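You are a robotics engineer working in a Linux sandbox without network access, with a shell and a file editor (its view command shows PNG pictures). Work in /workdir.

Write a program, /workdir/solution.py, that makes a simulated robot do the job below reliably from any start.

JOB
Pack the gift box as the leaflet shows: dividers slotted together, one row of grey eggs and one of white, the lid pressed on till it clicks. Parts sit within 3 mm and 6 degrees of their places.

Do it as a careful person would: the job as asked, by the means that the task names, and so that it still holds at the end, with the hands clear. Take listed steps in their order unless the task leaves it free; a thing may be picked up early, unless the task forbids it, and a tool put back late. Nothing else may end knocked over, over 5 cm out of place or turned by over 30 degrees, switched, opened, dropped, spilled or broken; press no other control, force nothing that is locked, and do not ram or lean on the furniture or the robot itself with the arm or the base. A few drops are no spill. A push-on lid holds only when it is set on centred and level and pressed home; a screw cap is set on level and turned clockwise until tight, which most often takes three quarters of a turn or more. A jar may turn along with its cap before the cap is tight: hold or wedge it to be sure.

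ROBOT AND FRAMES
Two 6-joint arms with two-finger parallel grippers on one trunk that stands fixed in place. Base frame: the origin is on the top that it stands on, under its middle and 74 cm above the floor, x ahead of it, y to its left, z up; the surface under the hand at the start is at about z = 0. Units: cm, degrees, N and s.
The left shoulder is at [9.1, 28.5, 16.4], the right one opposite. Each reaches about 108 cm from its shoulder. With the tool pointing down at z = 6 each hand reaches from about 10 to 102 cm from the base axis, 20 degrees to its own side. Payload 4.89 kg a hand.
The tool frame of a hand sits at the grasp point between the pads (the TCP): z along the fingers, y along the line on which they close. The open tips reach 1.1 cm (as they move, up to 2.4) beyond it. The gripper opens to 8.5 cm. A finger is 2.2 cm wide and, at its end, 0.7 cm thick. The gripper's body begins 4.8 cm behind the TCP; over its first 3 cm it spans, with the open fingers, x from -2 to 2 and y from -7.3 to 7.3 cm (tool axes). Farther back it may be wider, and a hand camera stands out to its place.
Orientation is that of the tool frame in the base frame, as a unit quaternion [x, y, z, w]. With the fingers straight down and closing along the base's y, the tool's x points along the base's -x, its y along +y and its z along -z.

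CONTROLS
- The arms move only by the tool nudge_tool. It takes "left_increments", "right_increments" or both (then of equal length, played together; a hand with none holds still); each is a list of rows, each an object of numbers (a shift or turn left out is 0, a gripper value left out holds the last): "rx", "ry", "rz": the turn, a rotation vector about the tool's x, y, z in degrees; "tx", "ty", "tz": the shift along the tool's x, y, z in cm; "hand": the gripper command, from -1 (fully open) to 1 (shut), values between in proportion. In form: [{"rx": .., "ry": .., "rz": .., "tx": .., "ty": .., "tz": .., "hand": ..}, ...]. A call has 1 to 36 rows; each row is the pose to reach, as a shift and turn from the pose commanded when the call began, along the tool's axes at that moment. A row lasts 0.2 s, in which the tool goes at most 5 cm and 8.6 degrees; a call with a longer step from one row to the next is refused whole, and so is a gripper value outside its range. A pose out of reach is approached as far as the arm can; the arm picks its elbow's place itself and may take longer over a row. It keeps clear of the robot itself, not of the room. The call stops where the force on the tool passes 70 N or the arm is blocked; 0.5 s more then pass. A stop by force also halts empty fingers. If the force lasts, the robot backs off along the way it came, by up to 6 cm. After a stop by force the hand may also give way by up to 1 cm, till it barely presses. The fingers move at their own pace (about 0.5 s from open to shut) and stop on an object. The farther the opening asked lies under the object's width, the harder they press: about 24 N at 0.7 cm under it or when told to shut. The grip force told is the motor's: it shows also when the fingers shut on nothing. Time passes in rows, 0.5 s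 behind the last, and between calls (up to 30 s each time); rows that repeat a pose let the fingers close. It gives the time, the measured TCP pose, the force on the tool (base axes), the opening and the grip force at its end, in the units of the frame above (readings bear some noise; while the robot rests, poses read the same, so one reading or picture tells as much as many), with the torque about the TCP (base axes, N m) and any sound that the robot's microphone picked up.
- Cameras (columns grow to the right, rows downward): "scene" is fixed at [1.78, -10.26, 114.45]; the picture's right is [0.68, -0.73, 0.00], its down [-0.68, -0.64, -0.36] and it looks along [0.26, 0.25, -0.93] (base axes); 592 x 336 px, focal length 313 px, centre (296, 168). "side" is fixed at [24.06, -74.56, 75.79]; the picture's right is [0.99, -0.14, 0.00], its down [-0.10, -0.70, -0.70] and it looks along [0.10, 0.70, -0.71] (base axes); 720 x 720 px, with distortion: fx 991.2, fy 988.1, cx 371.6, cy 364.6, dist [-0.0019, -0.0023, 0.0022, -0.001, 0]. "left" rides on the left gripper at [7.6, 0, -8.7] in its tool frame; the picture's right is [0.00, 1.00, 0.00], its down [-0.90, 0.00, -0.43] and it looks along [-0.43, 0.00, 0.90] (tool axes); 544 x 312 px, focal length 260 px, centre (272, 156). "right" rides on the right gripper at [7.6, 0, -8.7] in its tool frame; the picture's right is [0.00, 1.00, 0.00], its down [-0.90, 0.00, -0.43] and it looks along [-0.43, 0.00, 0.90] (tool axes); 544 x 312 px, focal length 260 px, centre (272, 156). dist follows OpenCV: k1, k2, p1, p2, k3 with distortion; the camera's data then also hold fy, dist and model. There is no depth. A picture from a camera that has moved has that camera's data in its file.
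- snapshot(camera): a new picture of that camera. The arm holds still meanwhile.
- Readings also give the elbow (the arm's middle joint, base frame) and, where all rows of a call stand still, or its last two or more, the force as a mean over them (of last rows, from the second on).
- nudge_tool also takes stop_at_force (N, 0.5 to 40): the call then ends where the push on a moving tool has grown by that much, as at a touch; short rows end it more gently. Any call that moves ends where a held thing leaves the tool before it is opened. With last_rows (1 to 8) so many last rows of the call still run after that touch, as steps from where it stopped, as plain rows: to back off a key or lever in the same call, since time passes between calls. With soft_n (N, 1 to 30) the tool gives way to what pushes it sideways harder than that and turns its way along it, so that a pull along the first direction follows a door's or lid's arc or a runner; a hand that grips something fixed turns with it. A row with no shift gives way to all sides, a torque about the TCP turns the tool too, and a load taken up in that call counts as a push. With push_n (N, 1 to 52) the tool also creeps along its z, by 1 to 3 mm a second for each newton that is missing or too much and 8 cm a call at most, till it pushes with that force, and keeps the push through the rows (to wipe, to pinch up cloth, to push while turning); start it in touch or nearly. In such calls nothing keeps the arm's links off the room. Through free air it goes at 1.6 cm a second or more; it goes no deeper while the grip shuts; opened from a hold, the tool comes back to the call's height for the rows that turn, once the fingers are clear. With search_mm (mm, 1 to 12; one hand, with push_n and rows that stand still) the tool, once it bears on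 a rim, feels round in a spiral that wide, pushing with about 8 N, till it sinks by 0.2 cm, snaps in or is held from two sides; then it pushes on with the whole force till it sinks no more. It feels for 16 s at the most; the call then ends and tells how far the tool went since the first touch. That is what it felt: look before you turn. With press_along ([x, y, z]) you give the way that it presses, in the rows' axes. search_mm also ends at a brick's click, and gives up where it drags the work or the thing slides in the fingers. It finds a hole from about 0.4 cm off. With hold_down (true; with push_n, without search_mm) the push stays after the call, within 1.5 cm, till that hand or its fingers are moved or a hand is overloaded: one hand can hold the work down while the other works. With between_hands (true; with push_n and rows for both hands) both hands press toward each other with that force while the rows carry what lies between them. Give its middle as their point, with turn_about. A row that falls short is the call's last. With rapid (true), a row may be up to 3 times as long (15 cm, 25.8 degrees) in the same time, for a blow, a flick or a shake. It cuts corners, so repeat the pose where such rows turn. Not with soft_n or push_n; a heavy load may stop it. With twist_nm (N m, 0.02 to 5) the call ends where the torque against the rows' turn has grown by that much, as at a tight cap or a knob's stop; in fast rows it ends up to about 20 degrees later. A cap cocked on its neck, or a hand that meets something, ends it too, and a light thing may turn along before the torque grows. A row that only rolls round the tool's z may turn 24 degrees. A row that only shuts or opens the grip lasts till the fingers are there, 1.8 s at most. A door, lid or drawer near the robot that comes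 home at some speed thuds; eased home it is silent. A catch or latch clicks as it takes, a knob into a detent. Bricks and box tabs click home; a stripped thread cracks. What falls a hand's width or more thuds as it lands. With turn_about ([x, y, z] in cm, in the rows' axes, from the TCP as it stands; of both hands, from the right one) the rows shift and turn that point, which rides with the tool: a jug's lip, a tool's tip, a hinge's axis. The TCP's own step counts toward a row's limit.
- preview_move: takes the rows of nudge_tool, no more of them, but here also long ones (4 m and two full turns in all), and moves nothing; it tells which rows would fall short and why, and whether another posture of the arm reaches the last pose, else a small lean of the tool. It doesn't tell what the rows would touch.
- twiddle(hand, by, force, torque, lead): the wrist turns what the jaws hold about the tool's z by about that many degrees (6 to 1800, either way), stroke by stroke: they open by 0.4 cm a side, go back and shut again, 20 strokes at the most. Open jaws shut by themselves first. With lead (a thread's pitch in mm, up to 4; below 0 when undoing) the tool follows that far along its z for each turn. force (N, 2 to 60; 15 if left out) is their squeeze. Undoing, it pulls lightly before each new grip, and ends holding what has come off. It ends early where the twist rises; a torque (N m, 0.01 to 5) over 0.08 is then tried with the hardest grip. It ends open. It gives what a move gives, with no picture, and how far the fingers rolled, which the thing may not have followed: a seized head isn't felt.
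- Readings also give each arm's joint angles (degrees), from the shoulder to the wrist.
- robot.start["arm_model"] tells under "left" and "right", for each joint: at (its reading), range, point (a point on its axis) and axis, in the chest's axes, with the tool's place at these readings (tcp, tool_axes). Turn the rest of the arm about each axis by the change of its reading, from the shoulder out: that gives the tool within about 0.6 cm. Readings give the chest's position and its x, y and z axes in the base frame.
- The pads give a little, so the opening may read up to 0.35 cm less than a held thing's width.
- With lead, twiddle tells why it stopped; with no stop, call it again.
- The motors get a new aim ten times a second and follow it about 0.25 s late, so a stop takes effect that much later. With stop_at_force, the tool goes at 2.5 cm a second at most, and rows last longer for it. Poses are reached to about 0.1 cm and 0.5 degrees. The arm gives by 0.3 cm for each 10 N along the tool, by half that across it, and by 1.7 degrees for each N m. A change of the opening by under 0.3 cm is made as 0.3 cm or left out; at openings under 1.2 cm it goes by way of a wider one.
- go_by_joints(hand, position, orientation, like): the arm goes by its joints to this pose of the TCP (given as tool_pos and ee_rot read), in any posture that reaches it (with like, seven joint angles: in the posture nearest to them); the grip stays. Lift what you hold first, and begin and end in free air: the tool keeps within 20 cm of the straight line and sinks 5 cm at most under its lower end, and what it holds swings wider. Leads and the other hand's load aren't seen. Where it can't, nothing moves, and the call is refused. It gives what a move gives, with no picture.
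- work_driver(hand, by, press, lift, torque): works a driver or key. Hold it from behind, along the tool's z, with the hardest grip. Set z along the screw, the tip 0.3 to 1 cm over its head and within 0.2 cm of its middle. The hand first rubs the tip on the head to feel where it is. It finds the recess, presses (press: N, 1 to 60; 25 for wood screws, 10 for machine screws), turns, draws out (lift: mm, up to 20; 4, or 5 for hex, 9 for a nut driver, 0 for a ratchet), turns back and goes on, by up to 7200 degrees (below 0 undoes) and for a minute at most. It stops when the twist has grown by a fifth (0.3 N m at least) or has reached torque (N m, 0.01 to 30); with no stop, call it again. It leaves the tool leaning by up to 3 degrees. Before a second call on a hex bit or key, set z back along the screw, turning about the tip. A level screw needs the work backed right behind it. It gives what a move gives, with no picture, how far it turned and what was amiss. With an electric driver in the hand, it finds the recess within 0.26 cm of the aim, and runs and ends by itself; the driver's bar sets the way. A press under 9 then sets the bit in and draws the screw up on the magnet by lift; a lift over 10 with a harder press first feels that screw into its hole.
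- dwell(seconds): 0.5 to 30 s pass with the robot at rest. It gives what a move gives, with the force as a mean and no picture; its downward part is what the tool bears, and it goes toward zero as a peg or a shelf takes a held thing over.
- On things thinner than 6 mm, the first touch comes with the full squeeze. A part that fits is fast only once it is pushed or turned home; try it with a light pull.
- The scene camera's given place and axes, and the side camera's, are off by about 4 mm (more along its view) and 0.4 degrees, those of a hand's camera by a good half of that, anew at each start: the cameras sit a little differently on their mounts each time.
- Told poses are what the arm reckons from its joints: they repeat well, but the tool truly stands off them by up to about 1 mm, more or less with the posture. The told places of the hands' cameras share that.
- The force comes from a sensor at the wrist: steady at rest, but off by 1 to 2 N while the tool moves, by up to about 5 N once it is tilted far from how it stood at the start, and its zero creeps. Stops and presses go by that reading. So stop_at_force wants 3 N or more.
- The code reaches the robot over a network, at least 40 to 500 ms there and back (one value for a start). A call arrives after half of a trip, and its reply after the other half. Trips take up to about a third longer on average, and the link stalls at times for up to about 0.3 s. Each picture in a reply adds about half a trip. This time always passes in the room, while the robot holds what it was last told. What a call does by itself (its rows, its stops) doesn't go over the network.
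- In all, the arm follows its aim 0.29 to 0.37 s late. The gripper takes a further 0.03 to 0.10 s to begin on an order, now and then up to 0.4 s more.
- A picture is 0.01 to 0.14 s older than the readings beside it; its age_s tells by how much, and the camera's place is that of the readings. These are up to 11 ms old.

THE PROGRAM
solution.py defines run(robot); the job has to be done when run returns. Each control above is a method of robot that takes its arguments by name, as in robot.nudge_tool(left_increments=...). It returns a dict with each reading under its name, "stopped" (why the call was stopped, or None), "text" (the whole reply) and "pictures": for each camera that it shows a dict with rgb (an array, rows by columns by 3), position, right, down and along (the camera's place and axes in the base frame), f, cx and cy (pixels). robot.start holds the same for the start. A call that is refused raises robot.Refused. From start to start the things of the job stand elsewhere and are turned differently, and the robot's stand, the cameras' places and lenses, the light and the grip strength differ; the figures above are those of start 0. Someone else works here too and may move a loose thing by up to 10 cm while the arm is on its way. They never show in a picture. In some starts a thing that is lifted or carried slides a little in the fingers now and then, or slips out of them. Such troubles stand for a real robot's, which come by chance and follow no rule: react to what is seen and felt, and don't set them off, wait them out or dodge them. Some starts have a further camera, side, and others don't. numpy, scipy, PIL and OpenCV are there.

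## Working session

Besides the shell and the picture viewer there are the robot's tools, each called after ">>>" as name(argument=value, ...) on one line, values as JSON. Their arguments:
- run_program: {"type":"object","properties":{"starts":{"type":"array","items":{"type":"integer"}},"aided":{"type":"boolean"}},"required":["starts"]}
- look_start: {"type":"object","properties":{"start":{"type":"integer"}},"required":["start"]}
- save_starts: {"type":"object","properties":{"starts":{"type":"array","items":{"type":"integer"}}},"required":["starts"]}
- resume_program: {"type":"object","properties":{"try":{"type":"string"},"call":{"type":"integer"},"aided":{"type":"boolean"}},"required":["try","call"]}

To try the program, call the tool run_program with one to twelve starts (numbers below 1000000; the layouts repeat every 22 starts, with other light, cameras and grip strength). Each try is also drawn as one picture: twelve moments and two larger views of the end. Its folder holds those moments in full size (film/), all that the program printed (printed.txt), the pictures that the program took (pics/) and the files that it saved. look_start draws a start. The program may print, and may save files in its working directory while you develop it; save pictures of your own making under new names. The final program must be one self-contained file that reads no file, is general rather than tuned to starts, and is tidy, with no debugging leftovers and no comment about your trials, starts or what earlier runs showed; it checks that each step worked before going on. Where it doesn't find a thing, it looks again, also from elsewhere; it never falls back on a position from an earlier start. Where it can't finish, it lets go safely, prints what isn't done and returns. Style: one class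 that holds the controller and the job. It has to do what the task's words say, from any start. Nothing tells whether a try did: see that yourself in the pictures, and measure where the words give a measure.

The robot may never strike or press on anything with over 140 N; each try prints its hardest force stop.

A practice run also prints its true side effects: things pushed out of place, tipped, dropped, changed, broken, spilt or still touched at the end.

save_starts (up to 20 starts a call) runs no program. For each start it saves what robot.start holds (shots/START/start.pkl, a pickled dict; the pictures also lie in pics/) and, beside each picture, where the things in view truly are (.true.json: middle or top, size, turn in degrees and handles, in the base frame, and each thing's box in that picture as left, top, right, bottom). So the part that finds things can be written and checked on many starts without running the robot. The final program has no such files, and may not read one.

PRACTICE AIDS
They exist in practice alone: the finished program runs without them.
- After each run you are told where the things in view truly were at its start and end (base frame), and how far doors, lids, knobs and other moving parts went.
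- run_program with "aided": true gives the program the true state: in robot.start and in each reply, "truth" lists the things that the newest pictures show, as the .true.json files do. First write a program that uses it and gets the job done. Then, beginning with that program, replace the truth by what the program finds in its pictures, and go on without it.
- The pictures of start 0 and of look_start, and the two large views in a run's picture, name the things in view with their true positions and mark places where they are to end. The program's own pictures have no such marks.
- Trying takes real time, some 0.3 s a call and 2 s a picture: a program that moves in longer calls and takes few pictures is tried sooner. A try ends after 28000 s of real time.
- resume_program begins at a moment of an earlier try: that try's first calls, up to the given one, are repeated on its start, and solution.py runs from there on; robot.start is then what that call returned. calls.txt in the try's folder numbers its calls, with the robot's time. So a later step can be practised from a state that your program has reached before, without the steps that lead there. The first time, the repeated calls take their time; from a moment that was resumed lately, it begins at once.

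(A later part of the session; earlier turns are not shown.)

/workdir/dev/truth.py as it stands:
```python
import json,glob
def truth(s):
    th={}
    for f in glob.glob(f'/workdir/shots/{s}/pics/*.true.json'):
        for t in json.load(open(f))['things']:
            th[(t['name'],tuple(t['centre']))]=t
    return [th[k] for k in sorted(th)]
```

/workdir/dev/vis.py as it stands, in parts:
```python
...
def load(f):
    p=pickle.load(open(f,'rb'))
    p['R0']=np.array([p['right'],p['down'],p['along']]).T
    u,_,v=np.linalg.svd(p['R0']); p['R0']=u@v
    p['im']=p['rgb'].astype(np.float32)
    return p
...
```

```bash
cd /workdir; cat runs/006_start2/printed.txt | cut -c1-220 | head -150; cat dev/up.py dev/mont.py; python -c "
import pickle
d=pickle.load(open('shots/2/start.pkl','rb'))
for k,v in d.items():
    if k=='pictures':
        for c,p in v.items(): print(c,{a:(b if a!='rgb' else b.shape) for a,b in p.items()})
    else: print(k,str(v)[:400])
"; cat shots/2/pics/000_scene.true.json | head -c 2500
```

```text
left [45 45 30] [44.99, 44.96, 29.98] None F [0.5, 0.4, 1.0] T [-0.06, 0.09, -0.01] open 8.52 0.0 1.5 {}
right [ 50.88 -18.76  14.  ] [50.85, -18.75, 14.01] None F [0.4, 0.4, -0.6] T [-0.04, 0.04, 0.0] open 1.99 0.0 4.1 {}
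right [ 50.88 -18.76   4.74] [50.89, -18.8, 4.72] None F [-0.7, 0.8, -0.1] T [-0.11, -0.09, 0.01] open 1.99 0.2 8.6 {}
right grip 1 F [-0.5, 1.1, -0.1] open 0.29 25.2 9.7 {}
right [ 50.88 -18.76  12.  ] [50.85, -18.82, 12.05] None F [0.3, 0.5, -1.0] T [-0.08, 0.03, -0.01] open 0.29 24.6 11.5 {}
right [39.18  1.77 12.  ] [39.09, 1.81, 11.97] None F [-0.4, 0.5, -0.6] T [-0.06, -0.07, 0.0] open 0.29 24.7 13.4 {}
right [39.18  1.77  7.6 ] [39.13, 1.8, 7.6] None F [-0.6, 0.6, -0.3] T [-0.07, -0.08, 0.0] open 0.29 25.1 14.8 {}
      gift box [39.0, -0.1, 1.7] 87.0 0
      long divider [39.0, -0.1, 5.3] -93.0 0
      short divider [42.4, -19.1, 2.4] -101.0 0
      short divider [46.5, -19.9, 2.4] -101.0 0
      divider stand [46.4, -19.9, 1.0] -101.0 0
right [39.18  1.77  6.8 ] [39.16, 1.8, 6.8] None F [-0.5, 0.6, -0.9] T [-0.08, -0.08, 0.01] open 0.29 24.8 16.2 {}
right [39.18  1.77  6.  ] [39.14, 1.78, 6.03] None F [-0.1, 0.1, -0.6] T [-0.02, 0.0, 0.0] open 0.29 24.9 17.5 {}
right [39.18  1.77  5.2 ] [39.13, 1.8, 5.17] None F [-0.3, 0.4, 0.0] T [-0.05, -0.04, 0.01] open 0.29 25.1 18.8 {}
right [39.18  1.77  4.6 ] [39.16, 1.8, 4.56] None F [0.2, 0.5, -0.1] T [-0.07, 0.03, 0.0] open 0.29 24.5 20.0 {}
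right [39.18  1.77  4.2 ] [39.16, 1.82, 4.23] None F [-0.4, 0.1, -0.4] T [-0.02, -0.07, 0.01] open 0.29 25.3 21.1 {}
time: 22.4
left_tool_pos: [45.01, 44.96, 29.99]
left_ee_rot: [0.0, 1.0, 0.0, 0.0]
left_force: [0.8, 0.2, 0.8]
left_torque: [-0.02, 0.11, -0.01]
left_opening: 8.52
left_grasp_force: 0.0
left_joint angles: [-24.4, -16.9, 0.0, 111.1, 94.2, 90.0, -24.4]
left_elbow: [-4.99, 36.3, 57.1]
right_tool_pos: [39.15, 1.81, 4.11]
right_ee_rot: [-0.687, 0.727, 0.002, 0.001]
right_force: [0.1, -0.1, 0.4]
right_torque: [0.04, 0.0, 0.01]
right_opening: 0.29
right_grasp_force: 25.1
right_joint angles: [38.7, 21.4, 0.0, 113.5, 134.9, 89.8, -48.1]
right_elbow: [17.71, -31.81, 56.01]
right joints allow a turn about the tool's z of: [220.0, -120.0]
chest position: [0.0, -0.01, 16.41]
chest axes: [[1.0, 0.0, 0.0], [0.0, 1.0, 0.0], [0.0, 0.0, 1.0]]
stopped in row 2 (right hand): the force on the tool changed by as much as was asked; the commanded pose now lies on the row's line, as far along as the tool got
right [39.18  1.77  3.9 ] [39.15, 1.81, 4.11] stopped in row 2 (right hand): the force on the tool changed by as much as was asked; the commanded pose now lies on the row's line, as far along as the tool got F [0.1, -0.1
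      gift box [39.0, -0.1, 1.7] 87.0 0
      long divider [39.1, -0.1, 1.8] -93.0 0
      short divider [42.4, -19.1, 2.4] -101.0 0
      short divider [46.5, -19.9, 2.4] -101.0 0
      divider stand [46.4, -19.9, 1.0] -101.0 0
right grip 0.6470588235294117 F [0.2, -0.5, -0.3] open 1.48 0.0 23.6 {}
right [39.18  1.77 14.  ] [39.12, 1.76, 14.01] None F [-0.6, 0.2, -1.0] T [-0.03, -0.08, -0.02] open 1.48 0.0 25.3 {}
      gift box [39.0, -0.1, 1.7] 87.0 0
      long divider [39.0, -0.1, 1.8] -93.0 0
      short divider [42.4, -19.1, 2.4] -101.0 0
      short divider [46.5, -19.9, 2.4] -101.0 0
      divider stand [46.4, -19.9, 1.0] -101.0 0
right [ 46.69 -17.54  14.  ] [46.78, -17.53, 14.14] None F [0.3, -0.1, -0.1] T [0.01, 0.05, -0.01] open 1.99 0.0 27.2 {}
right [ 46.69 -17.54   4.74] [46.75, -17.54, 4.82] None F [-0.5, -0.3, -0.2] T [0.05, -0.07, 0.01] open 1.99 0.0 31.6 {}
right grip 1 F [0.4, -0.1, -0.2] open 0.29 25.1 32.8 {}
right [ 46.69 -17.54  12.  ] [46.72, -17.52, 12.07] None F [-0.1, 0.5, -1.4] T [-0.07, 0.0, -0.01] open 0.29 24.9 34.5 {}
right [41.55  2.87 12.  ] [41.54, 2.87, 11.99] None F [-0.3, -0.4, -1.7] T [0.06, -0.06, 0.01] open 0.29 25.2 37.5 {}
right [41.55  2.87  7.6 ] [41.55, 2.87, 7.58] None F [-0.2, 0.8, 0.0] T [-0.12, -0.03, 0.0] open 0.29 24.7 38.8 {}
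      gift box [39.0, -0.1, 1.7] 87.0 0
      long divider [39.0, -0.1, 1.8] -93.0 0
      short divider [42.2, -19.1, 2.4] -101.0 0
      short divider [39.2, 3.0, 5.1] 177.0 1
      divider stand [46.3, -19.8, 1.0] -101.0 0
right [41.55  2.87  6.8 ] [41.55, 2.88, 6.83] None F [-0.3, -0.2, 0.2] T [0.03, -0.03, 0.0] open 0.29 25.0 40.3 {}
right [41.55  2.87  6.  ] [41.57, 2.89, 6.05] None F [0.1, 0.0, -0.1] T [0.0, 0.01, 0.01] open 0.29 25.1 41.5 {}
right [41.55  2.87  5.2 ] [41.55, 2.83, 5.18] None F [-0.1, -0.2, -0.4] T [0.12, -0.01, -0.01] open 0.29 25.0 42.8 {}
right [41.55  2.87  4.6 ] [41.56, 2.83, 4.63] None F [-0.1, 0.6, -0.9] T [-0.07, -0.01, 0.0] open 0.29 24.3 44.0 {}
right [41.55  2.87  4.2 ] [41.55, 2.83, 4.27] None F [-0.2, 0.3, 0.3] T [-0.02, 0.03, 0.02] open 0.29 25.3 45.1 {}
time: 46.4
left_tool_pos: [45.01, 44.96, 29.99]
left_ee_rot: [0.0, 1.0, 0.0, 0.0]
left_force: [0.6, 0.4, 0.7]
left_torque: [-0.06, 0.11, 0.0]
left_opening: 8.52
left_grasp_force: 0.1
left_joint angles: [-24.4, -16.9, 0.0, 111.1, 94.2, 90.0, -24.4]
left_elbow: [-4.99, 36.3, 57.08]
right_tool_pos: [41.55, 2.81, 4.25]
right_ee_rot: [0.026, 1.0, -0.002, -0.003]
right_force: [-0.2, 0.1, -0.4]
right_torque: [-0.03, -0.03, 0.01]
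right_opening: 0.29
right_grasp_force: 25.0
right_joint angles: [38.0, 23.8, 0.0, 109.4, 132.8, 90.0, 41.0]
right_elbow: [19.1, -30.9, 55.29]
right joints allow a turn about the tool's z of: [130.0, -210.0]
chest position: [0.0, -0.01, 16.41]
chest axes: [[1.0, 0.0, 0.0], [0.0, 1.0, 0.0], [0.0, 0.0, 1.0]]
stopped in row 2 (right hand): the force on the tool changed by as much as was asked; the commanded pose now lies on the row's line, as far along as the tool got
right [41.55  2.87  3.9 ] [41.55, 2.81, 4.25] stopped in row 2 (right hand): the force on the tool changed by as much as was asked; the commanded pose now lies on the row's line, as far along as the tool got F [-0.2, 0.1
      gift box [39.0, -0.1, 1.7] 87.0 0
      long divider [39.0, -0.2, 1.8] -93.0 0
      short divider [42.2, -19.1, 2.4] -101.0 0
      short divider [39.2, 2.9, 1.8] 177.0 0
      divider stand [46.3, -19.8, 1.0] -101.0 0
right grip 0.6470588235294117 F [-0.9, -0.1, -0.5] open 1.48 0.1 47.6 {}
right [41.55  2.87 14.  ] [41.48, 2.87, 13.97] None F [-0.3, 0.7, -1.4] T [-0.11, -0.03, -0.02] open 1.48 0.1 49.3 {}
      gift box [39.0, -0.1, 1.7] 87.0 0
      long divider [39.0, -0.2, 1.8] -93.0 0
      short divider [42.2, -19.1, 2.4] -101.0 0
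      short divider [39.2, 2.9, 1.8] 177.0 0
      divider stand [46.3, -19.8, 1.0] -101.0 0
right [ 42.58 -16.74  14.  ] [42.52, -16.71, 14.02] None F [-0.2, 0.5, -0.9] T [-0.08, -0.02, 0.0] open 1.99 0.0 52.3 {}
right [ 42.58 -16.74   4.74] [42.59, -16.72, 4.79] None F [-0.1, 0.0, -1.1] T [0.02, -0.02, 0.0] open 1.99 0.1 56.8 {}
right grip 1 F [-0.1, -0.3, -1.1] open 0.29 25.1 57.9 {}
right [ 42.58 -16.74  12.  ] [42.55, -16.75, 11.98] None F [-0.1, 0.5, -1.7] T [-0.08, 0.0, -0.01] open 0.29 24.8 59.7 {}
right [41.21 -3.37 12.  ] [41.14, -3.29, 11.95] None F [-0.6, -0.1, -1.0] T [0.02, -0.09, 0.0] open 0.29 25.0 62.6 {}
right [41.21 -3.37  7.6 ] [41.14, -3.34, 7.57] None F [-0.4, 0.7, -0.1] T [-0.08, -0.05, 0.0] open 0.29 25.3 64.0 {}
      gift box [39.0, -0.1, 1.7] 87.0 0
      long divider [39.0, -0.2, 1.8] -93.0 0
      short divider [38.8, -3.2, 5.2] 177.0 1
      short divider [39.2, 2.9, 1.8] 177.0 0
      divider stand [46.3, -19.8, 1.0] -101.0 0
right [41.21 -3.37  6.8 ] [41.18, -3.32, 6.82] None F [-0.5, 0.5, 0.1] T [-0.09, -0.07, 0.01] open 0.29 24.5 65.4 {}
right [41.21 -3.37  6.  ] [41.19, -3.31, 5.98] None F [-0.7, 0.2, -0.9] T [-0.03, -0.1, 0.01] open 0.29 24.7 66.7 {}
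right [41.21 -3.37  5.2 ] [41.19, -3.35, 5.2] None F [-0.7, 0.2, -0.3] T [-0.02, -0.1, 0.0] open 0.29 25.2 68.0 {}
right [41.21 -3.37  4.6 ] [41.19, -3.34, 4.63] None F [-0.6, -0.3, -0.6] T [0.04, -0.09, 0.0] open 0.29 24.2 69.2 {}
right [41.21 -3.37  4.2 ] [41.16, -3.33, 4.21] None F [-0.6, 0.0, 0.9] T [0.01, -0.03, 0.01] open 0.29 24.7 70.3 {}
time: 71.5
left_tool_pos: [45.01, 44.97, 29.99]
left_ee_rot: [0.0, 1.0, 0.0, 0.0]
left_force: [0.6, 0.5, 0.7]
left_torque: [-0.05, 0.1, -0.01]
left_opening: 8.52
left_grasp_force: 0.0
left_joint angles: [-24.4, -16.9, 0.0, 111.1, 94.2, 90.0, -24.4]
left_elbow: [-5.01, 36.3, 57.13]
right_tool_pos: [41.18, -3.32, 4.19]
right_ee_rot: [0.028, 1.0, 0.002, 0.003]
right_force: [-0.4, -0.1, 1.5]
right_torque: [0.0, 0.04, 0.01]
right_opening: 0.29
right_grasp_force: 24.7
right_joint angles: [32.9, 18.3, 0.0, 118.1, 136.8, 90.0, 36.1]
right_elbow: [16.79, -34.21, 56.7]
right joints allow a turn about the tool's z of: [140.0, -210.0]
chest position: [0.0, -0.01, 16.41]
chest axes: [[1.0, 0.0, 0.0], [0.0, 1.0, 0.0], [0.0, 0.0, 1.0]]
stopped in row 2 (right hand): the force on the tool changed by as much as was asked; the commanded pose now lies on the row's line, as far along as the tool got
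right [41.21 -3.37  3.9 ] [41.18, -3.32, 4.19] stopped in row 2 (right hand): the force on the tool changed by as much as was asked; the commanded pose now lies on the row's line, as far along as the tool got F [-0.4, -0
      gift box [39.0, -0.1, 1.7] 87.0 0
      long divider [39.0, -0.1, 1.8] -93.0 0
      short divider [38.8, -3.2, 1.8] 177.0 0
      short divider [39.2, 3.0, 1.8] 177.0 4
      divider stand [46.3, -19.8, 1.0] -101.0 0
right grip 0.6470588235294117 F [-0.5, 0.2, -0.3] open 1.48 0.1 72.8 {}
right [41.21 -3.37 14.  ] [41.19, -3.33, 14.02] None F [-0.3, -0.4, -0.2] T [0.06, -0.04, -0.02] open 1.48 0.1 74.4 {}
      gift box [39.0, -0.1, 1.7] 87.0 0
      long divider [39.0, -0.1, 1.8] -93.0 0
      short divider [38.8, -3.2, 1.8] 177.0 0
      short divider [39.2, 3.0, 1.8] 177.0 4
import sys,cv2,numpy as np
sys.path.insert(0,'/workdir/dev')
from mont import mont
out=sys.argv[1]; cols=int(sys.argv[2]); sc=float(sys.argv[3]); rot=int(sys.argv[4])
ims=[]
for f in sys.argv[5:]:
    im=cv2.imread(f)
    if rot: im=im[::-1,::-1]
    im=cv2.resize(im,None,fx=sc,fy=sc,interpolation=cv2.INTER_CUBIC if sc>1 else cv2.INTER_AREA).copy()
    cv2.putText(im,f.split('/')[-1][:-4],(5,16),0,0.5,(0,255,255),1)
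    ims.append(im)
h=max(i.shape[0] for i in ims); w=max(i.shape[1] for i in ims)
ims=[cv2.copyMakeBorder(i,0,h-i.shape[0],0,w-i.shape[1],0) for i in ims]
cv2.imwrite(out,mont(ims,cols))
import pickle,sys,cv2,numpy as np
def mont(ims,cols):
    h,w=ims[0].shape[:2]
    while len(ims)%cols: ims.append(np.zeros_like(ims[0]))
    return np.vstack([np.hstack(ims[i:i+cols]) for i in range(0,len(ims),cols)])
if __name__=='__main__':
    cam=sys.argv[1]; a,b=int(sys.argv[2]),int(sys.argv[3]); cols=int(sys.argv[4]); sc=float(sys.argv[5])
    ims=[]
    for s in range(a,b):
        d=pickle.load(open(f'shots/{s}/start.pkl','rb'))
        im=cv2.resize(d['pictures'][cam]['rgb'][...,::-1],None,fx=sc,fy=sc,interpolation=cv2.INTER_AREA).copy()
        cv2.putText(im,str(s),(5,20),0,0.7,(0,255,255),2)
        ims.append(im)
    cv2.imwrite(sys.argv[6],mont(ims,cols))
stopped None
text time: 0.0
left_tool_pos: [59.17, 47.5, 29.27]
left_ee_rot: [0.0, 1.0, 0.0, 0.0]
left_force: [0.0, 0.0, 0.0]
left_torque: [0.0, 0.0, 0.0]
left_opening: 8.52
left_grasp_force: 0.1
left_joint angles: [-20.4, 3.9, 0.0, 93.9, 97.8, 90.0, -20.4]
left_elbow: [8.99, 42.41, 58.8]
right_tool_pos: [54.71, -12.53, 26.79]
right_ee_rot: [0.0, 1.0, 0.0, 0.0]
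right_force: [0.0, 0.0, 0.0]
right_torque: [0.0, 0.0, 
time 0.0
left_tool_pos [59.17, 47.5, 29.27]
left_ee_rot [0.0, 1.0, 0.0, 0.0]
left_force [0.0, 0.0, 0.0]
left_torque [0.0, 0.0, 0.0]
left_opening 8.52
left_grasp_force 0.1
left_joint angles [-20.4, 3.9, 0.0, 93.9, 97.8, 90.0, -20.4]
left_elbow [8.99, 42.41, 58.8]
right_tool_pos [54.71, -12.53, 26.79]
right_ee_rot [0.0, 1.0, 0.0, 0.0]
right_force [0.0, 0.0, 0.0]
right_torque [0.0, 0.0, 0.0]
right_opening 8.52
right_grasp_force 0.1
right_joint angles [17.6, 9.2, 0.0, 91.6, 100.8, 90.0, 17.6]
right_elbow [12.29, -39.28, 58.39]
chest position [0.0, -0.01, 16.41]
chest axes [[1.0, 0.0, 0.0], [0.0, 1.0, 0.0], [0.0, 0.0, 1.0]]
scene {'position': array([  2.07,  -4.49, 105.96]), 'right': array([ 0.3658, -0.9307,  0.    ]), 'down': array([-0.8661, -0.3404, -0.3661]), 'along': array([ 0.3407,  0.1339, -0.9306]), 'f': 336.6, 'cx': 296.0, 'cy': 168.0, 'age_s': 0.05, 'rgb': (336, 592, 3)}
right {'position': array([ 47.2 , -12.53,  35.46]), 'right': array([-8.e-04,  1.e+00, -3.e-04]), 'down': array([9.019e-01, 9.000e-04, 4.319e-01]), 'along': array([ 0.4319,  0.    , -0.9019]), 'f': 260.3, 'cx': 272.0, 'cy': 156.0, 'age_s': 0.023, 'rgb': (312, 544, 3)}
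left {'position': array([51.57, 47.57, 37.94]), 'right': array([-5.e-04,  1.e+00, -2.e-04]), 'down': array([9.021e-01, 5.000e-04, 4.316e-01]), 'along': array([ 0.4316,  0.    , -0.9021]), 'f': 260.3, 'cx': 272.0, 'cy': 156.0, 'age_s': 0.037, 'rgb': (312, 544, 3)}
side {'position': array([-53.18,  92.93, 134.75]), 'right': array([-0.6985, -0.7156,  0.    ]), 'down': array([-0.5074,  0.4952, -0.7052]), 'along': array([ 0.5046, -0.4925, -0.709 ]), 'f': 991.2, 'cx': 371.6, 'cy': 364.6, 'fy': 988.1, 'dist': array([-0.0019, -0.0023,  0.0022, -0.001 ,  0.    ]), 'model': 'radial', 'age_s': 0.07, 'rgb': (720, 720, 3)}
arm_model {'left': {'at': [-20.41, 3.94, 0.0, 93.88, 97.8, 90.0, -20.43], 'range': [[-170.0, 170.0], [-95.0, 112.0], [0.0, 0.0], [2.0, 164.0], [-66.0, 273.0], [-170.0, 170.0], [-175.0, 175.0]], 'point': [[6.0, 42.0, 0.0], [10.81, 29.07, 0.0], [10.81, 29.07, 0.0], [8.98, 42.36, 42.4], [45.38, 55.91, 37.07], [49.81, 44.0, 37.07], [59.18, 47.49, 27.07]], 'axis': [[0.0, 0.0, -1.0], [-0.3488, 0.9372, 0.0], [0.0,
{"time_s": 0.0, "things": [{"name": "gift box", "centre": [39.0, -0.1, 1.7], "size": [19.8, 11.3, 3.4], "yaw": 87.0, "tilt": 0, "foot_top_z": [0.0, 3.4], "box": [289, 155, 357, 210]}, {"name": "long divider", "centre": [50.4, -20.6, 2.4], "size": [18.5, 0.3, 2.8], "yaw": -101.0, "tilt": 0, "foot_top_z": [1.0, 3.8], "box": [368, 157, 420, 188]}, {"name": "short divider", "centre": [42.1, -19.0, 2.4], "size": [10.0, 0.3, 2.8], "yaw": -101.0, "tilt": 0, "foot_top_z": [1.0, 3.8], "box": [367, 183, 397, 202]}, {"name": "short divider", "centre": [46.2, -19.8, 2.4], "size": [10.0, 0.3, 2.8], "yaw": -101.0, "tilt": 0, "foot_top_z": [1.0, 3.8], "box": [373, 173, 403, 192]}, {"name": "grey duck egg", "centre": [28.0, 28.0, 2.7], "size": [5.5, 4.5, 4.5], "yaw": 28.0, "tilt":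 4, "foot_top_z": [0.3, 5.1], "box": [224, 172, 238, 189]}, {"name": "grey duck egg", "centre": [50.1, 33.3, 2.3], "size": [5.5, 4.5, 4.5], "yaw": -168.0, "tilt": 0, "foot_top_z": [0.0, 4.5], "box": [238, 113, 251, 128]}, {"name": "grey duck egg", "centre": [48.8, 21.1, 2.3], "size": [5.5, 4.5, 4.5], "yaw": 85.0, "tilt": 0, "foot_top_z": [0.0, 4.5], "box": [268, 128, 283, 142]}, {"name": "white duck egg", "centre": [25.9, 2.3, 2.3], "size": [5.5, 4.5, 4.5], "yaw": -21.0, "tilt": 0, "foot_top_z": [0.0, 4.5], "box": [294, 207, 310, 223]}, {"name": "white duck egg", "centre": [34.3, 44.3, 2.3], "size": [5.5, 4.5, 4.5], "yaw": 149.0, "tilt": 0, "foot_top_z": [0.0, 4.5], "box": [188, 141, 204, 155]}, {"name": "white duck egg", "centre": [18.8, 10.7, 2.3], "size": [5.5, 4.5, 4.5], "yaw": -26.0, "tilt": 0, "foot_top_z": [0.0, 4.5], "box": [261, 218, 277, 234]}, {"name": "clear lid", "centre": [20.9, -23.4, 3.1], "size": [19.8, 11.3, 6.2], "yaw": 30.0, "tilt": 0, "foot_top_z": [0.0, 6.2], "box": [350, 225, 404, 299]}, {"name": "leaflet", "centre": [64.4, 5.3, 13.3], "size": [42.0, 19.3, 26.5], "yaw": -90.0, "tilt": 0, "foot_top_z": [0.0, 26.5], "box": [268, 35, 399, 157]}, {"name": "divider stand", "centre": [46.2, -19.8, 1.0], "size": [8.0, 12.0, 1.9], "yaw": -101.0, "tilt": 0, "foot_top_z": [0.0, 1.9], "box": [367, 164, 405, 205]}, {"name": "egg flat", "centre": [32.2, 27.0, 0.6], "size": [23.0, 15.0, 1.1], "yaw": -90.0, "tilt": 0, "foot_top_z": [0.0, 1.1], "box": [200, 143, 280, 205]}]}
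```

View /workdir/start0/pics/000_scene.png

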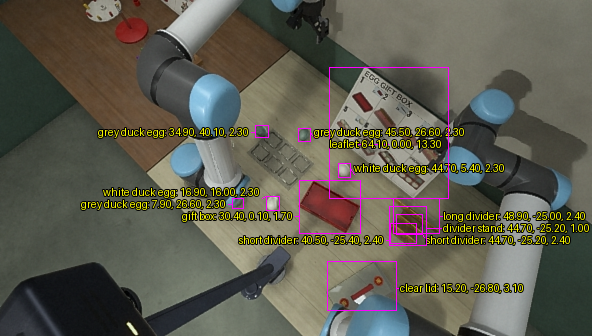

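View /workdir/runs/006_start2/film.png

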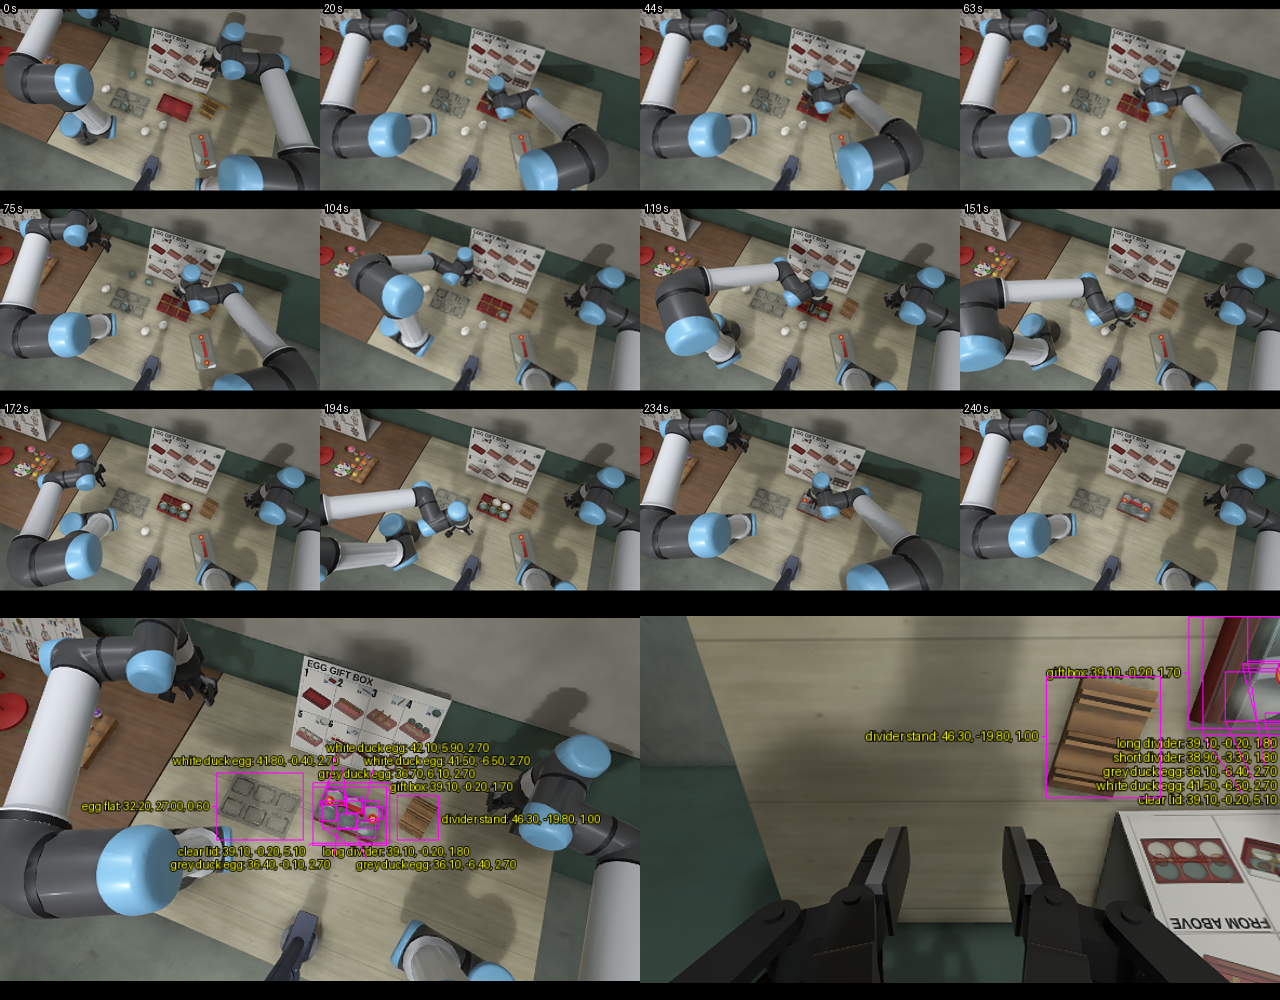

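```bash
cd /workdir/runs/006_start2; ls | tr '\n' ' '; python ../../dev/up.py /tmp/a.png 3 1 0 La.png Lc.png Ld.png Le.png Lf.png Lh.png S1a.png S1d.png S1f.png S2h.png E0a.png E0c.png E0d.png E5d.png E5f.png Da.png Dc.png Dd.png
```

```text
Da.pkl Da.png Db.pkl Db.png Dc.pkl Dc.png Dd.pkl Dd.png De.pkl De.png Df.pkl Df.png Dg.pkl Dg.png E0a.pkl E0a.png E0b.pkl E0b.png E0c.pkl E0c.png E0d.pkl E0d.png E0e.pkl E0e.png E0f.pkl E0f.png E1a.pkl E1a.png E1b.pkl E1b.png E1c.pkl E1c.png E1d.pkl E1d.png E1e.pkl E1e.png E1f.pkl E1f.png E2a.pkl E2a.png E2b.pkl E2b.png E2c.pkl E2c.png E2d.pkl E2d.png E2e.pkl E2e.png E2f.pkl E2f.png E3a.pkl E3a.png E3b.pkl E3b.png E3c.pkl E3c.png E3d.pkl E3d.png E3e.pkl E3e.png E3f.pkl E3f.png E4a.pkl E4a.png E4b.pkl E4b.png E4c.pkl E4c.png E4d.pkl E4d.png E4e.pkl E4e.png E4f.pkl E4f.png E5a.pkl E5a.png E5b.pkl E5b.png E5c.pkl E5c.png E5d.pkl E5d.png E5e.pkl E5e.png E5f.pkl E5f.png La.pkl La.png Lb.pkl Lb.png Lc.pkl Lc.png Ld.pkl Ld.png Le.pkl Le.png Lf.pkl Lf.png Lg.pkl Lg.png Lh.pkl Lh.png S1a.pkl S1a.png S1b.pkl S1b.png S1c.pkl S1c.png S1d.pkl S1d.png S1e.pkl S1e.png S1f.pkl S1f.png S1g.pkl S1g.png S1h.pkl S1h.png S2a.pkl S2a.png S2b.pkl S2b.png S2c.pkl S2c.png S2d.pkl S2d.png S2e.pkl S2e.png S2f.pkl S2f.png S2g.pkl S2g.png S2h.pkl S2h.png calls.txt film film.png pics printed.txt solution.py 
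```

View /tmp/a.png

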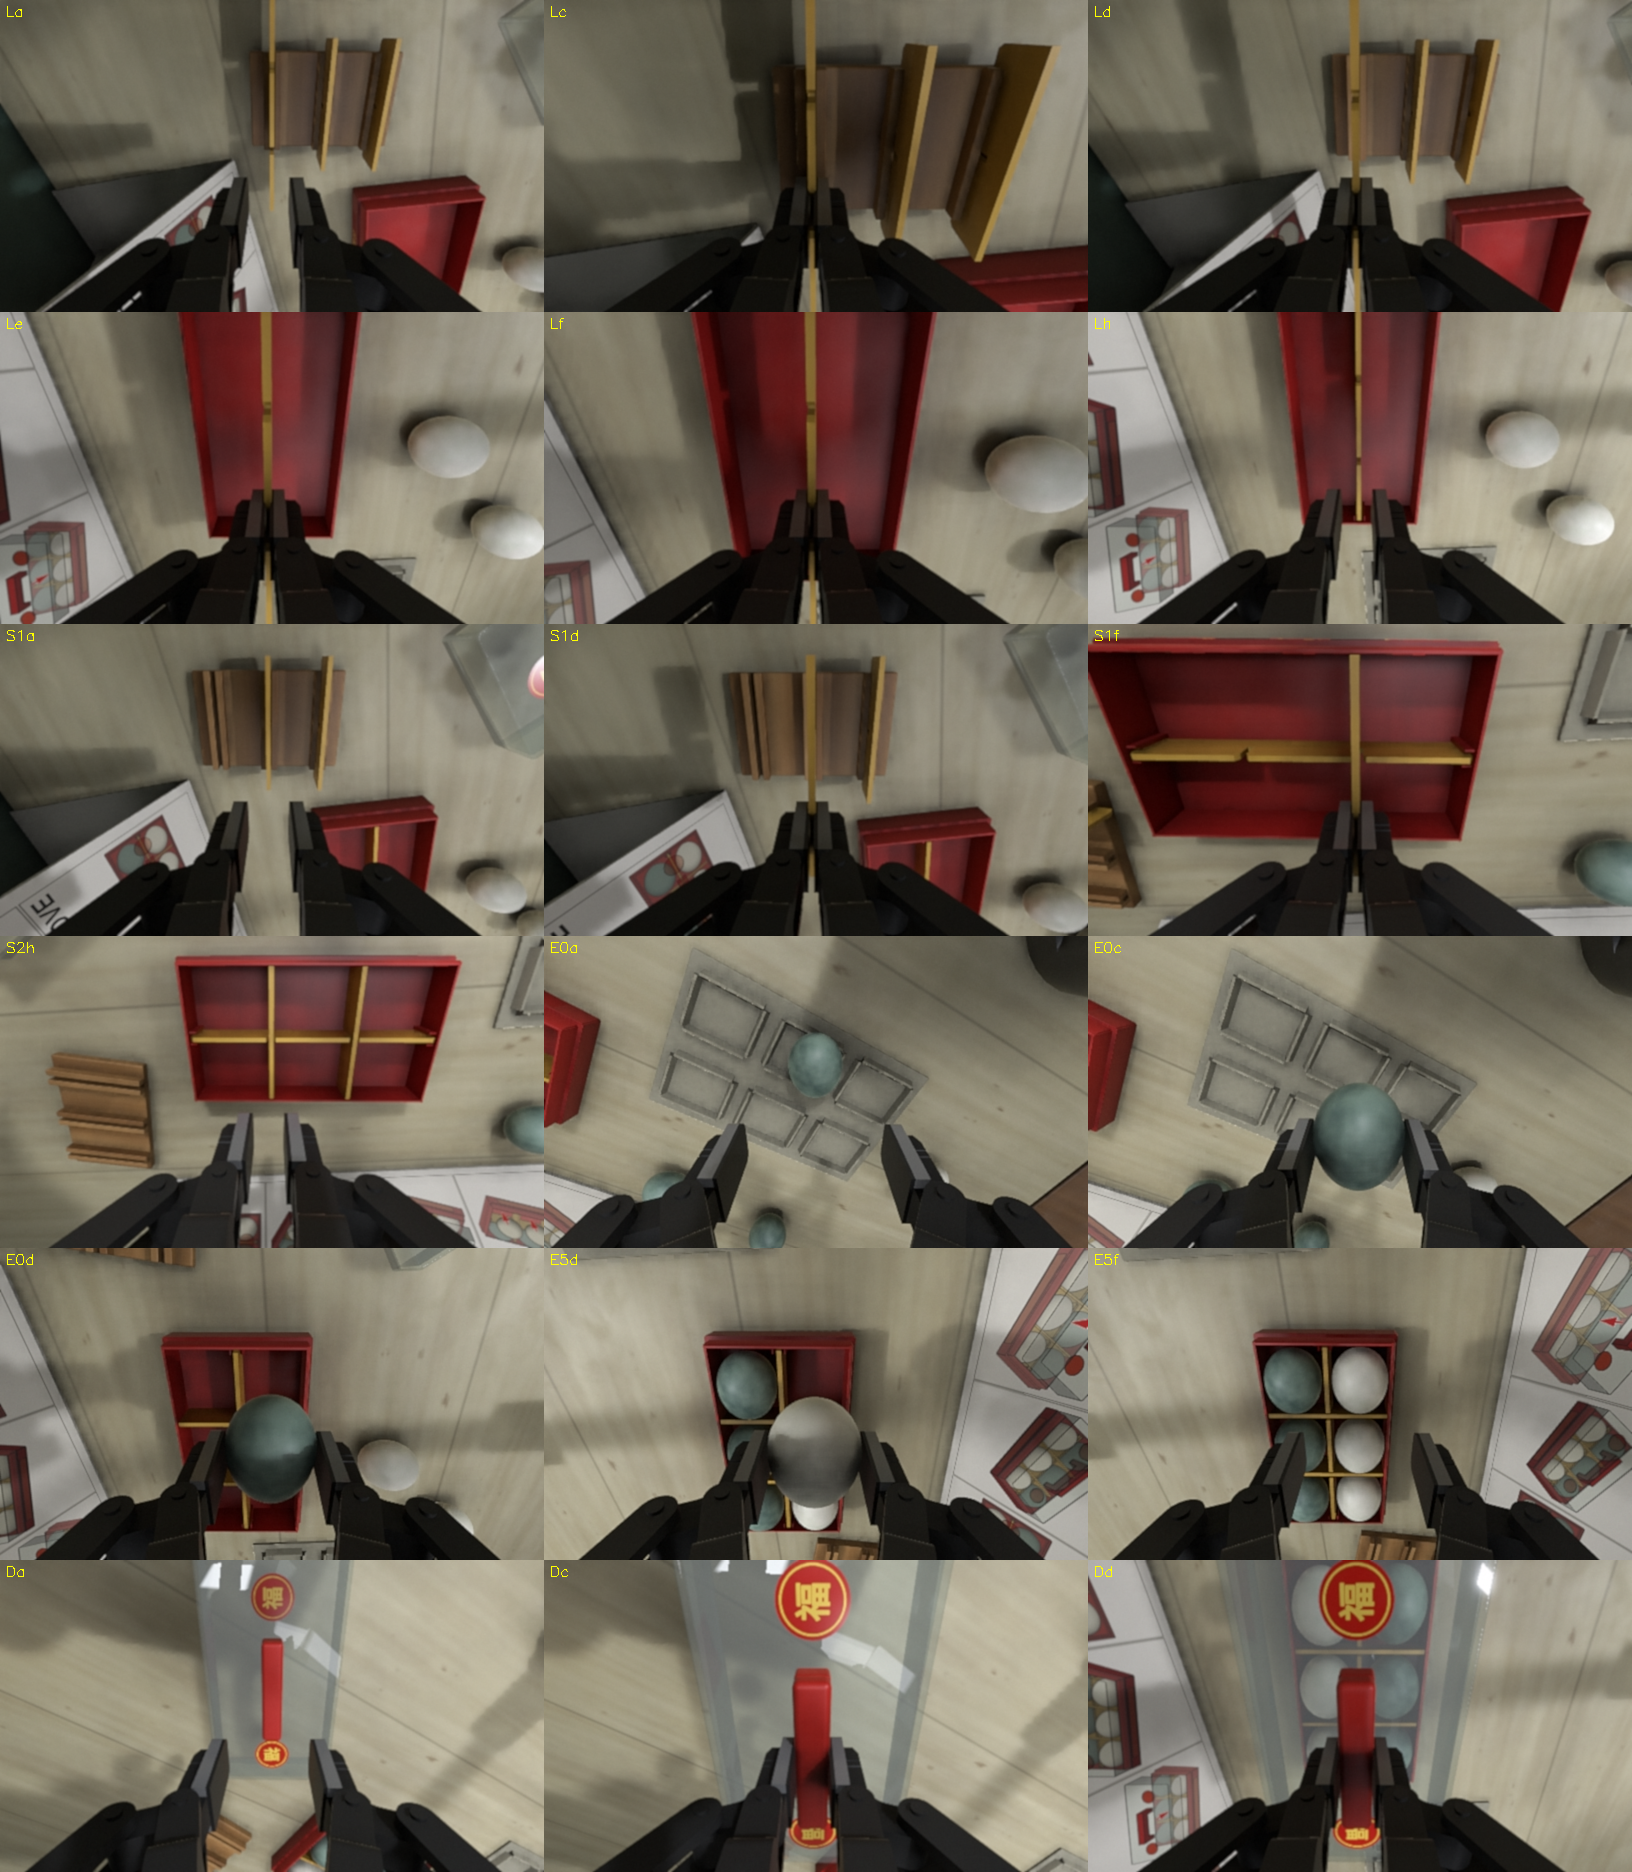

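```bash
cd /workdir; python - <<'E'
import sys; sys.path.insert(0,'dev')
from truth import truth
import numpy as np, pickle
for s in range(22):
    t=truth(s); d=pickle.load(open(f'shots/{s}/start.pkl','rb'))
    g=lambda n:[(x['centre'][:2],x['yaw']) for x in t if n in x['name']]
    print(s,'leaf',g('leaflet'),[x['size'] for x in t if x['name']=='leaflet'],'box',g('gift'),'lid',g('lid'),'stand',g('stand'),d['arm_model']['left']['point'][0],sorted({x['name'] for x in t}-{'leaflet','gift box','clear lid','divider stand','long divider','short divider','grey duck egg','white duck egg','egg flat'}), len([x for x in t if 'duck' in x['name']]))
E
head -30 runs/006_start2/calls.txt | cut -c1-200; cat dev/probe_an.py | head -40
```

```text
0 leaf [([64.1, 0.0], -90.0)] [[42.0, 19.3, 26.5]] box [([30.4, 0.1], 103.0)] lid [([15.2, -26.8], 163.0)] stand [([44.7, -25.2], -87.0)] [6.0, 42.0, 0.0] [] 6
1 leaf [([58.6, -2.6], -89.0)] [[42.0, 19.3, 26.5]] box [([28.3, -1.4], 2.0)] lid [([16.4, -24.7], -29.0)] stand [([40.1, -29.5], -90.0)] [6.0, 42.0, 0.0] [] 6
2 leaf [([64.4, 5.3], -90.0)] [[42.0, 19.3, 26.5]] box [([39.0, -0.1], 87.0)] lid [([20.9, -23.4], 30.0)] stand [([46.2, -19.8], -101.0)] [6.0, 42.0, 0.0] [] 6
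3 leaf [([63.7, -7.1], -93.0)] [[42.0, 19.3, 26.5]] box [([33.4, -4.1], 178.0)] lid [([25.4, -40.1], -40.0)] stand [([44.8, -32.0], -88.0)] [6.0, 42.0, 0.0] [] 6
4 leaf [([63.2, 0.8], -90.0)] [[42.0, 19.3, 26.5]] box [([32.9, -3.8], -88.0)] lid [([10.0, -16.5], 28.0)] stand [([44.7, -22.4], -75.0)] [6.0, 42.0, 0.0] [] 6
5 leaf [([62.5, -10.6], -87.0)] [[42.0, 19.3, 26.5]] box [([25.4, -12.9], -156.0)] lid [([23.5, -38.7], -89.0)] stand [([40.6, -36.0], -79.0)] [6.0, 42.0, 0.0] [] 6
6 leaf [([64.1, 0.0], -90.0)] [[42.0, 19.3, 26.5]] box [([23.2, -3.3], -1.0)] lid [([22.0, -25.1], -115.0)] stand [([45.5, -19.1], -79.0)] [6.0, 42.0, 0.0] [] 6
7 leaf [([54.5, 1.0], -90.0)] [[42.0, 19.3, 26.5]] box [([24.4, -1.5], 0.0)] lid [([7.3, -18.1], 163.0)] stand [([36.1, -24.0], -77.0)] [6.0, 42.0, 0.0] [] 6
8 leaf [([61.6, 7.1], -90.0)] [[42.0, 19.3, 26.5]] box [([22.5, 4.4], 114.0)] lid [([19.8, -20.3], 81.0)] stand [([44.2, -14.0], -90.0)] [6.0, 42.0, 0.0] [] 6
9 leaf [([63.4, 0.8], -91.0)] [[42.0, 19.3, 26.5]] box [([40.0, 0.1], -12.0)] lid [([18.8, -18.6], -83.0)] stand [([41.5, -22.3], -83.0)] [6.0, 42.0, 0.0] [] 6
10 leaf [([62.3, 14.7], -92.0)] [[42.0, 19.3, 26.5]] box [([19.0, 1.6], 3.0)] lid [([16.7, -19.6], -1.0)] stand [([48.1, -17.3], -103.0)] [6.0, 42.0, 0.0] [] 6
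11 leaf [([56.6, -2.1], -90.0)] [[42.0, 19.3, 26.5]] box [([26.2, -5.0], -90.0)] lid [([22.6, -38.6], 84.0)] stand [([38.2, -31.4], -73.0)] [6.0, 42.0, 0.0] [] 6
12 leaf [([64.4, 12.6], -90.0)] [[42.0, 19.3, 26.5]] box [([29.3, 10.9], 152.0)] lid [([20.3, -17.8], -135.0)] stand [([43.8, -15.9], -88.0)] [6.0, 42.0, 0.0] [] 6
13 leaf [([63.8, 9.2], -91.0)] [[42.0, 19.3, 26.5]] box [([27.3, 5.0], -88.0)] lid [([12.3, -21.3], -88.0)] stand [([40.9, -18.3], -107.0)] [6.0, 42.0, 0.0] [] 6
14 leaf [([62.1, 7.9], -88.0)] [[42.0, 19.3, 26.5]] box [([34.7, 2.3], 102.0)] lid [([17.1, -17.0], -104.0)] stand [([43.4, -21.4], -76.0)] [6.0, 42.0, 0.0] [] 6
15 leaf [([61.7, -11.1], -89.0)] [[42.0, 19.3, 26.5]] box [([32.5, -0.6], -94.0)] lid [([19.8, -23.6], 33.0)] stand [([44.2, -24.0], -90.0)] [6.0, 42.0, 0.0] [] 6
16 leaf [([63.1, 9.1], -89.0)] [[42.0, 19.3, 26.5]] box [([30.3, 5.3], -89.0)] lid [([12.2, -20.3], 67.0)] stand [([43.4, -18.5], -105.0)] [6.0, 42.0, 0.0] [] 6
17 leaf [([64.1, 9.4], -92.0)] [[42.0, 19.3, 26.5]] box [([40.2, 7.3], 1.0)] lid [([15.0, -11.5], 106.0)] stand [([38.4, -13.2], -88.0)] [6.0, 42.0, 0.0] [] 6
18 leaf [([62.7, -2.4], -87.0)] [[42.0, 19.3, 26.5]] box [([21.8, 1.4], 21.0)] lid [([11.6, -24.9], 1.0)] stand [([39.0, -23.6], -88.0)] [6.0, 42.0, 0.0] ['purple lollipop'] 6
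19 leaf [([63.9, -8.1], -90.0)] [[42.0, 19.3, 26.5]] box [([37.8, -3.1], 177.0)] lid [([24.4, -30.1], 115.0)] stand [([42.8, -27.2], -67.0)] [6.0, 42.0, 0.0] [] 6
20 leaf [([64.0, -3.4], -89.0)] [[42.0, 19.3, 26.5]] box [([21.4, -3.4], 63.0)] lid [([22.9, -29.5], -61.0)] stand [([44.3, -25.3], -63.0)] [6.0, 42.0, 0.0] [] 6
21 leaf [([64.1, 0.0], -90.0)] [[42.0, 19.3, 26.5]] box [([38.9, 1.7], 22.0)] lid [([17.0, -21.6], 23.0)] stand [([44.7, -29.2], -65.0)] [6.0, 42.0, 0.0] [] 6
1 1.5 s nudge_tool
2 4.1 s nudge_tool
3 4.2 s snapshot
4 8.6 s nudge_tool
5 8.7 s snapshot
6 9.7 s nudge_tool
7 9.8 s snapshot
8 11.5 s nudge_tool
9 11.6 s snapshot
10 13.4 s nudge_tool
11 13.5 s snapshot
12 14.8 s nudge_tool
13 14.8 s snapshot
14 14.9 s snapshot
15 16.2 s nudge_tool
16 17.5 s nudge_tool
17 18.8 s nudge_tool
18 20.0 s nudge_tool
19 21.1 s nudge_tool
20 22.4 s nudge_tool
21 22.5 s snapshot
22 22.6 s snapshot
23 23.6 s nudge_tool
24 25.3 s nudge_tool
25 25.4 s snapshot
26 25.5 s snapshot
27 27.2 s nudge_tool
28 27.2 s snapshot
29 31.6 s nudge_tool
30 31.7 s snapshot
import sys,pickle,re; sys.path.insert(0,'/workdir/dev')
from kin import *
log=pickle.load(open(sys.argv[1],'rb'))
own=[(a,b) for a in ('w1','w2','w3','jaws','tips','cam') for b in ('base','shoulder','upper')]+[(a,'fore') for a in ('jaws','cam','tips')]
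for i,l in enumerate(log):
    m=re.search(r'\(row (\d+): ([^;]*);',l['text'])
    h=l['h']; o='left' if h=='right' else 'right'
    r=int(m.group(1))-1 if m else len(l['poses'])-1
    k=ik(h,*l['poses'][r])
    if k is None: print(i,'noik',l['text'][:60]); continue
    C=caps(k); D=caps(ik(o,*l['other']))
    a=min((segd(*C[a][:2],*C[b][:2])-C[a][2]-C[b][2],a,b) for a,b in own)
    b=min((segd(*C[a][:2],*D[b][:2])-C[a][2]-D[b][2],a,b) for a in C for b in D)
    print(i,r,(m.group(2)[-16:] if m else 'ok'),np.round(k['p'],0),'dW%.0f j2 %.0f j4 %.0f j7 %.0f'%(np.hypot(*(k['W']-k['B'])[:2]),k['j2'],k['j4'],k['j7']),'%.1f %s %s'%a,'| %.1f %s %s'%b if i>60 else '')
```

```bash
cd /workdir; df -h . | tail -1; du -sh runs/*; ls runs/006_start2/pics | head -8; cat runs/006_start2/pics/$(ls runs/006_start2/pics | grep json | sed -n 6p) | head -c 700; python - <<'E'
import pickle
p=pickle.load(open('runs/006_start2/E0c.pkl','rb'))
print(p['truth']); print(p['state'].keys()); print(p['state']['text'])
E
```

```text
/dev/vda        252G  1.7G   80G   3% /
14M	runs/003_start0
48M	runs/004_start2
7.9M	runs/005_start2
73M	runs/006_start2
000_left.json
000_left.png
000_right.json
000_right.png
000_scene.json
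000_scene.png
000_side.json
000_side.png
{"position": [49.57, -26.24, 13.39], "right": [-0.9823, 0.187, 0.0001], "down": [0.1687, 0.8863, 0.4312], "along": [0.0805, 0.4237, -0.9022], "f": 260.3, "cx": 272.0, "cy": 156.0, "age_s": 0.027}[{'name': 'gift box', 'centre': [39.0, -0.1, 1.7], 'size': [19.8, 11.3, 3.4], 'yaw': 87.0, 'tilt': 0, 'foot_top_z': [0.0, 3.4]}, {'name': 'long divider', 'centre': [39.0, -0.1, 1.8], 'size': [18.5, 0.3, 2.8], 'yaw': -93.0, 'tilt': 0, 'foot_top_z': [0.4, 3.2]}, {'name': 'short divider', 'centre': [38.8, -3.2, 1.8], 'size': [10.0, 0.3, 2.8], 'yaw': 177.0, 'tilt': 0, 'foot_top_z': [0.4, 3.2]}, {'name': 'short divider', 'centre': [39.2, 3.0, 1.8], 'size': [10.0, 0.3, 2.8], 'yaw': 177.0, 'tilt': 4, 'foot_top_z': [0.4, 3.2]}, {'name': 'grey duck egg', 'centre': [27.9, 27.9, 11.6], 'size': [5.5, 4.5, 4.5], 'yaw': 28.0, 'tilt': 3, 'foot_top_z': [9.2, 14.0]}, {'name': 'grey duck egg', 'centre': [50.1, 33.3, 2.3], 'size': [5.5, 4.5, 4.5], 'yaw': -168.0, 'tilt': 0, 'foot_top_z': [0.0, 4.5]}, {'name': 'grey duck egg', 'centre': [48.8, 21.1, 2.3], 'size': [5.5, 4.5, 4.5], 'yaw': 85.0, 'tilt': 0, 'foot_top_z': [0.0, 4.5]}, {'name': 'white duck egg', 'centre': [25.9, 2.3, 2.3], 'size': [5.5, 4.5, 4.5], 'yaw': -21.0, 'tilt': 0, 'foot_top_z': [0.0, 4.5]}, {'name': 'white duck egg', 'centre': [34.3, 44.3, 2.3], 'size': [5.5, 4.5, 4.5], 'yaw': 149.0, 'tilt': 0, 'foot_top_z': [0.0, 4.5]}, {'name': 'white duck egg', 'centre': [18.8, 10.7, 2.3], 'size': [5.5, 4.5, 4.5], 'yaw': -26.0, 'tilt': 0, 'foot_top_z': [0.0, 4.5]}, {'name': 'clear lid', 'centre': [20.9, -23.4, 3.1], 'size': [19.8, 11.3, 6.2], 'yaw': 30.0, 'tilt': 0, 'foot_top_z': [0.0, 6.2]}, {'name': 'egg flat', 'centre': [32.2, 27.0, 0.6], 'size': [23.0, 15.0, 1.1], 'yaw': -90.0, 'tilt': 0, 'foot_top_z':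 [0.0, 1.1]}, {'name': 'divider stand', 'centre': [46.3, -19.8, 1.0], 'size': [8.0, 12.0, 1.9], 'yaw': -101.0, 'tilt': 0, 'foot_top_z': [0.0, 1.9]}, {'name': 'leaflet', 'centre': [64.4, 5.3, 13.3], 'size': [42.0, 19.3, 26.5], 'yaw': -90.0, 'tilt': 0, 'foot_top_z': [0.0, 26.5]}]
dict_keys(['stopped', 'text', 'time', 'left_tool_pos', 'left_ee_rot', 'left_force', 'left_torque', 'left_opening', 'left_grasp_force', 'left_joint angles', 'left_elbow', 'right_tool_pos', 'right_ee_rot', 'right_force', 'right_torque', 'right_opening', 'right_grasp_force', 'right_joint angles', 'right_elbow', "left joints allow a turn about the tool's z of", 'chest position', 'chest axes', 'truth'])
time: 87.1
left_tool_pos: [27.9, 27.94, 13.51]
left_ee_rot: [-0.242, 0.97, 0.0, 0.001]
left_force: [-0.4, 0.7, -0.8]
left_torque: [-0.08, -0.06, 0.0]
left_opening: 4.44
left_grasp_force: 30.0
left_joint angles: [1.7, -35.3, 0.0, 145.3, 110.1, 90.0, 29.8]
left_elbow: [-18.59, 42.01, 51.1]
right_tool_pos: [45.07, -34.88, 25.11]
right_ee_rot: [0.0, 1.0, -0.003, 0.003]
right_force: [-0.1, 0.9, -0.7]
right_torque: [-0.11, -0.01, 0.0]
right_opening: 1.48
right_grasp_force: 0.1
right_joint angles: [-9.2, -15.1, 0.0, 117.1, 102.4, 90.3, -9.2]
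right_elbow: [-4.81, -39.49, 57.38]
left joints allow a turn about the tool's z of: [200.0, -140.0]
chest position: [0.0, -0.01, 16.41]
chest axes: [[1.0, 0.0, 0.0], [0.0, 1.0, 0.0], [0.0, 0.0, 1.0]]
```

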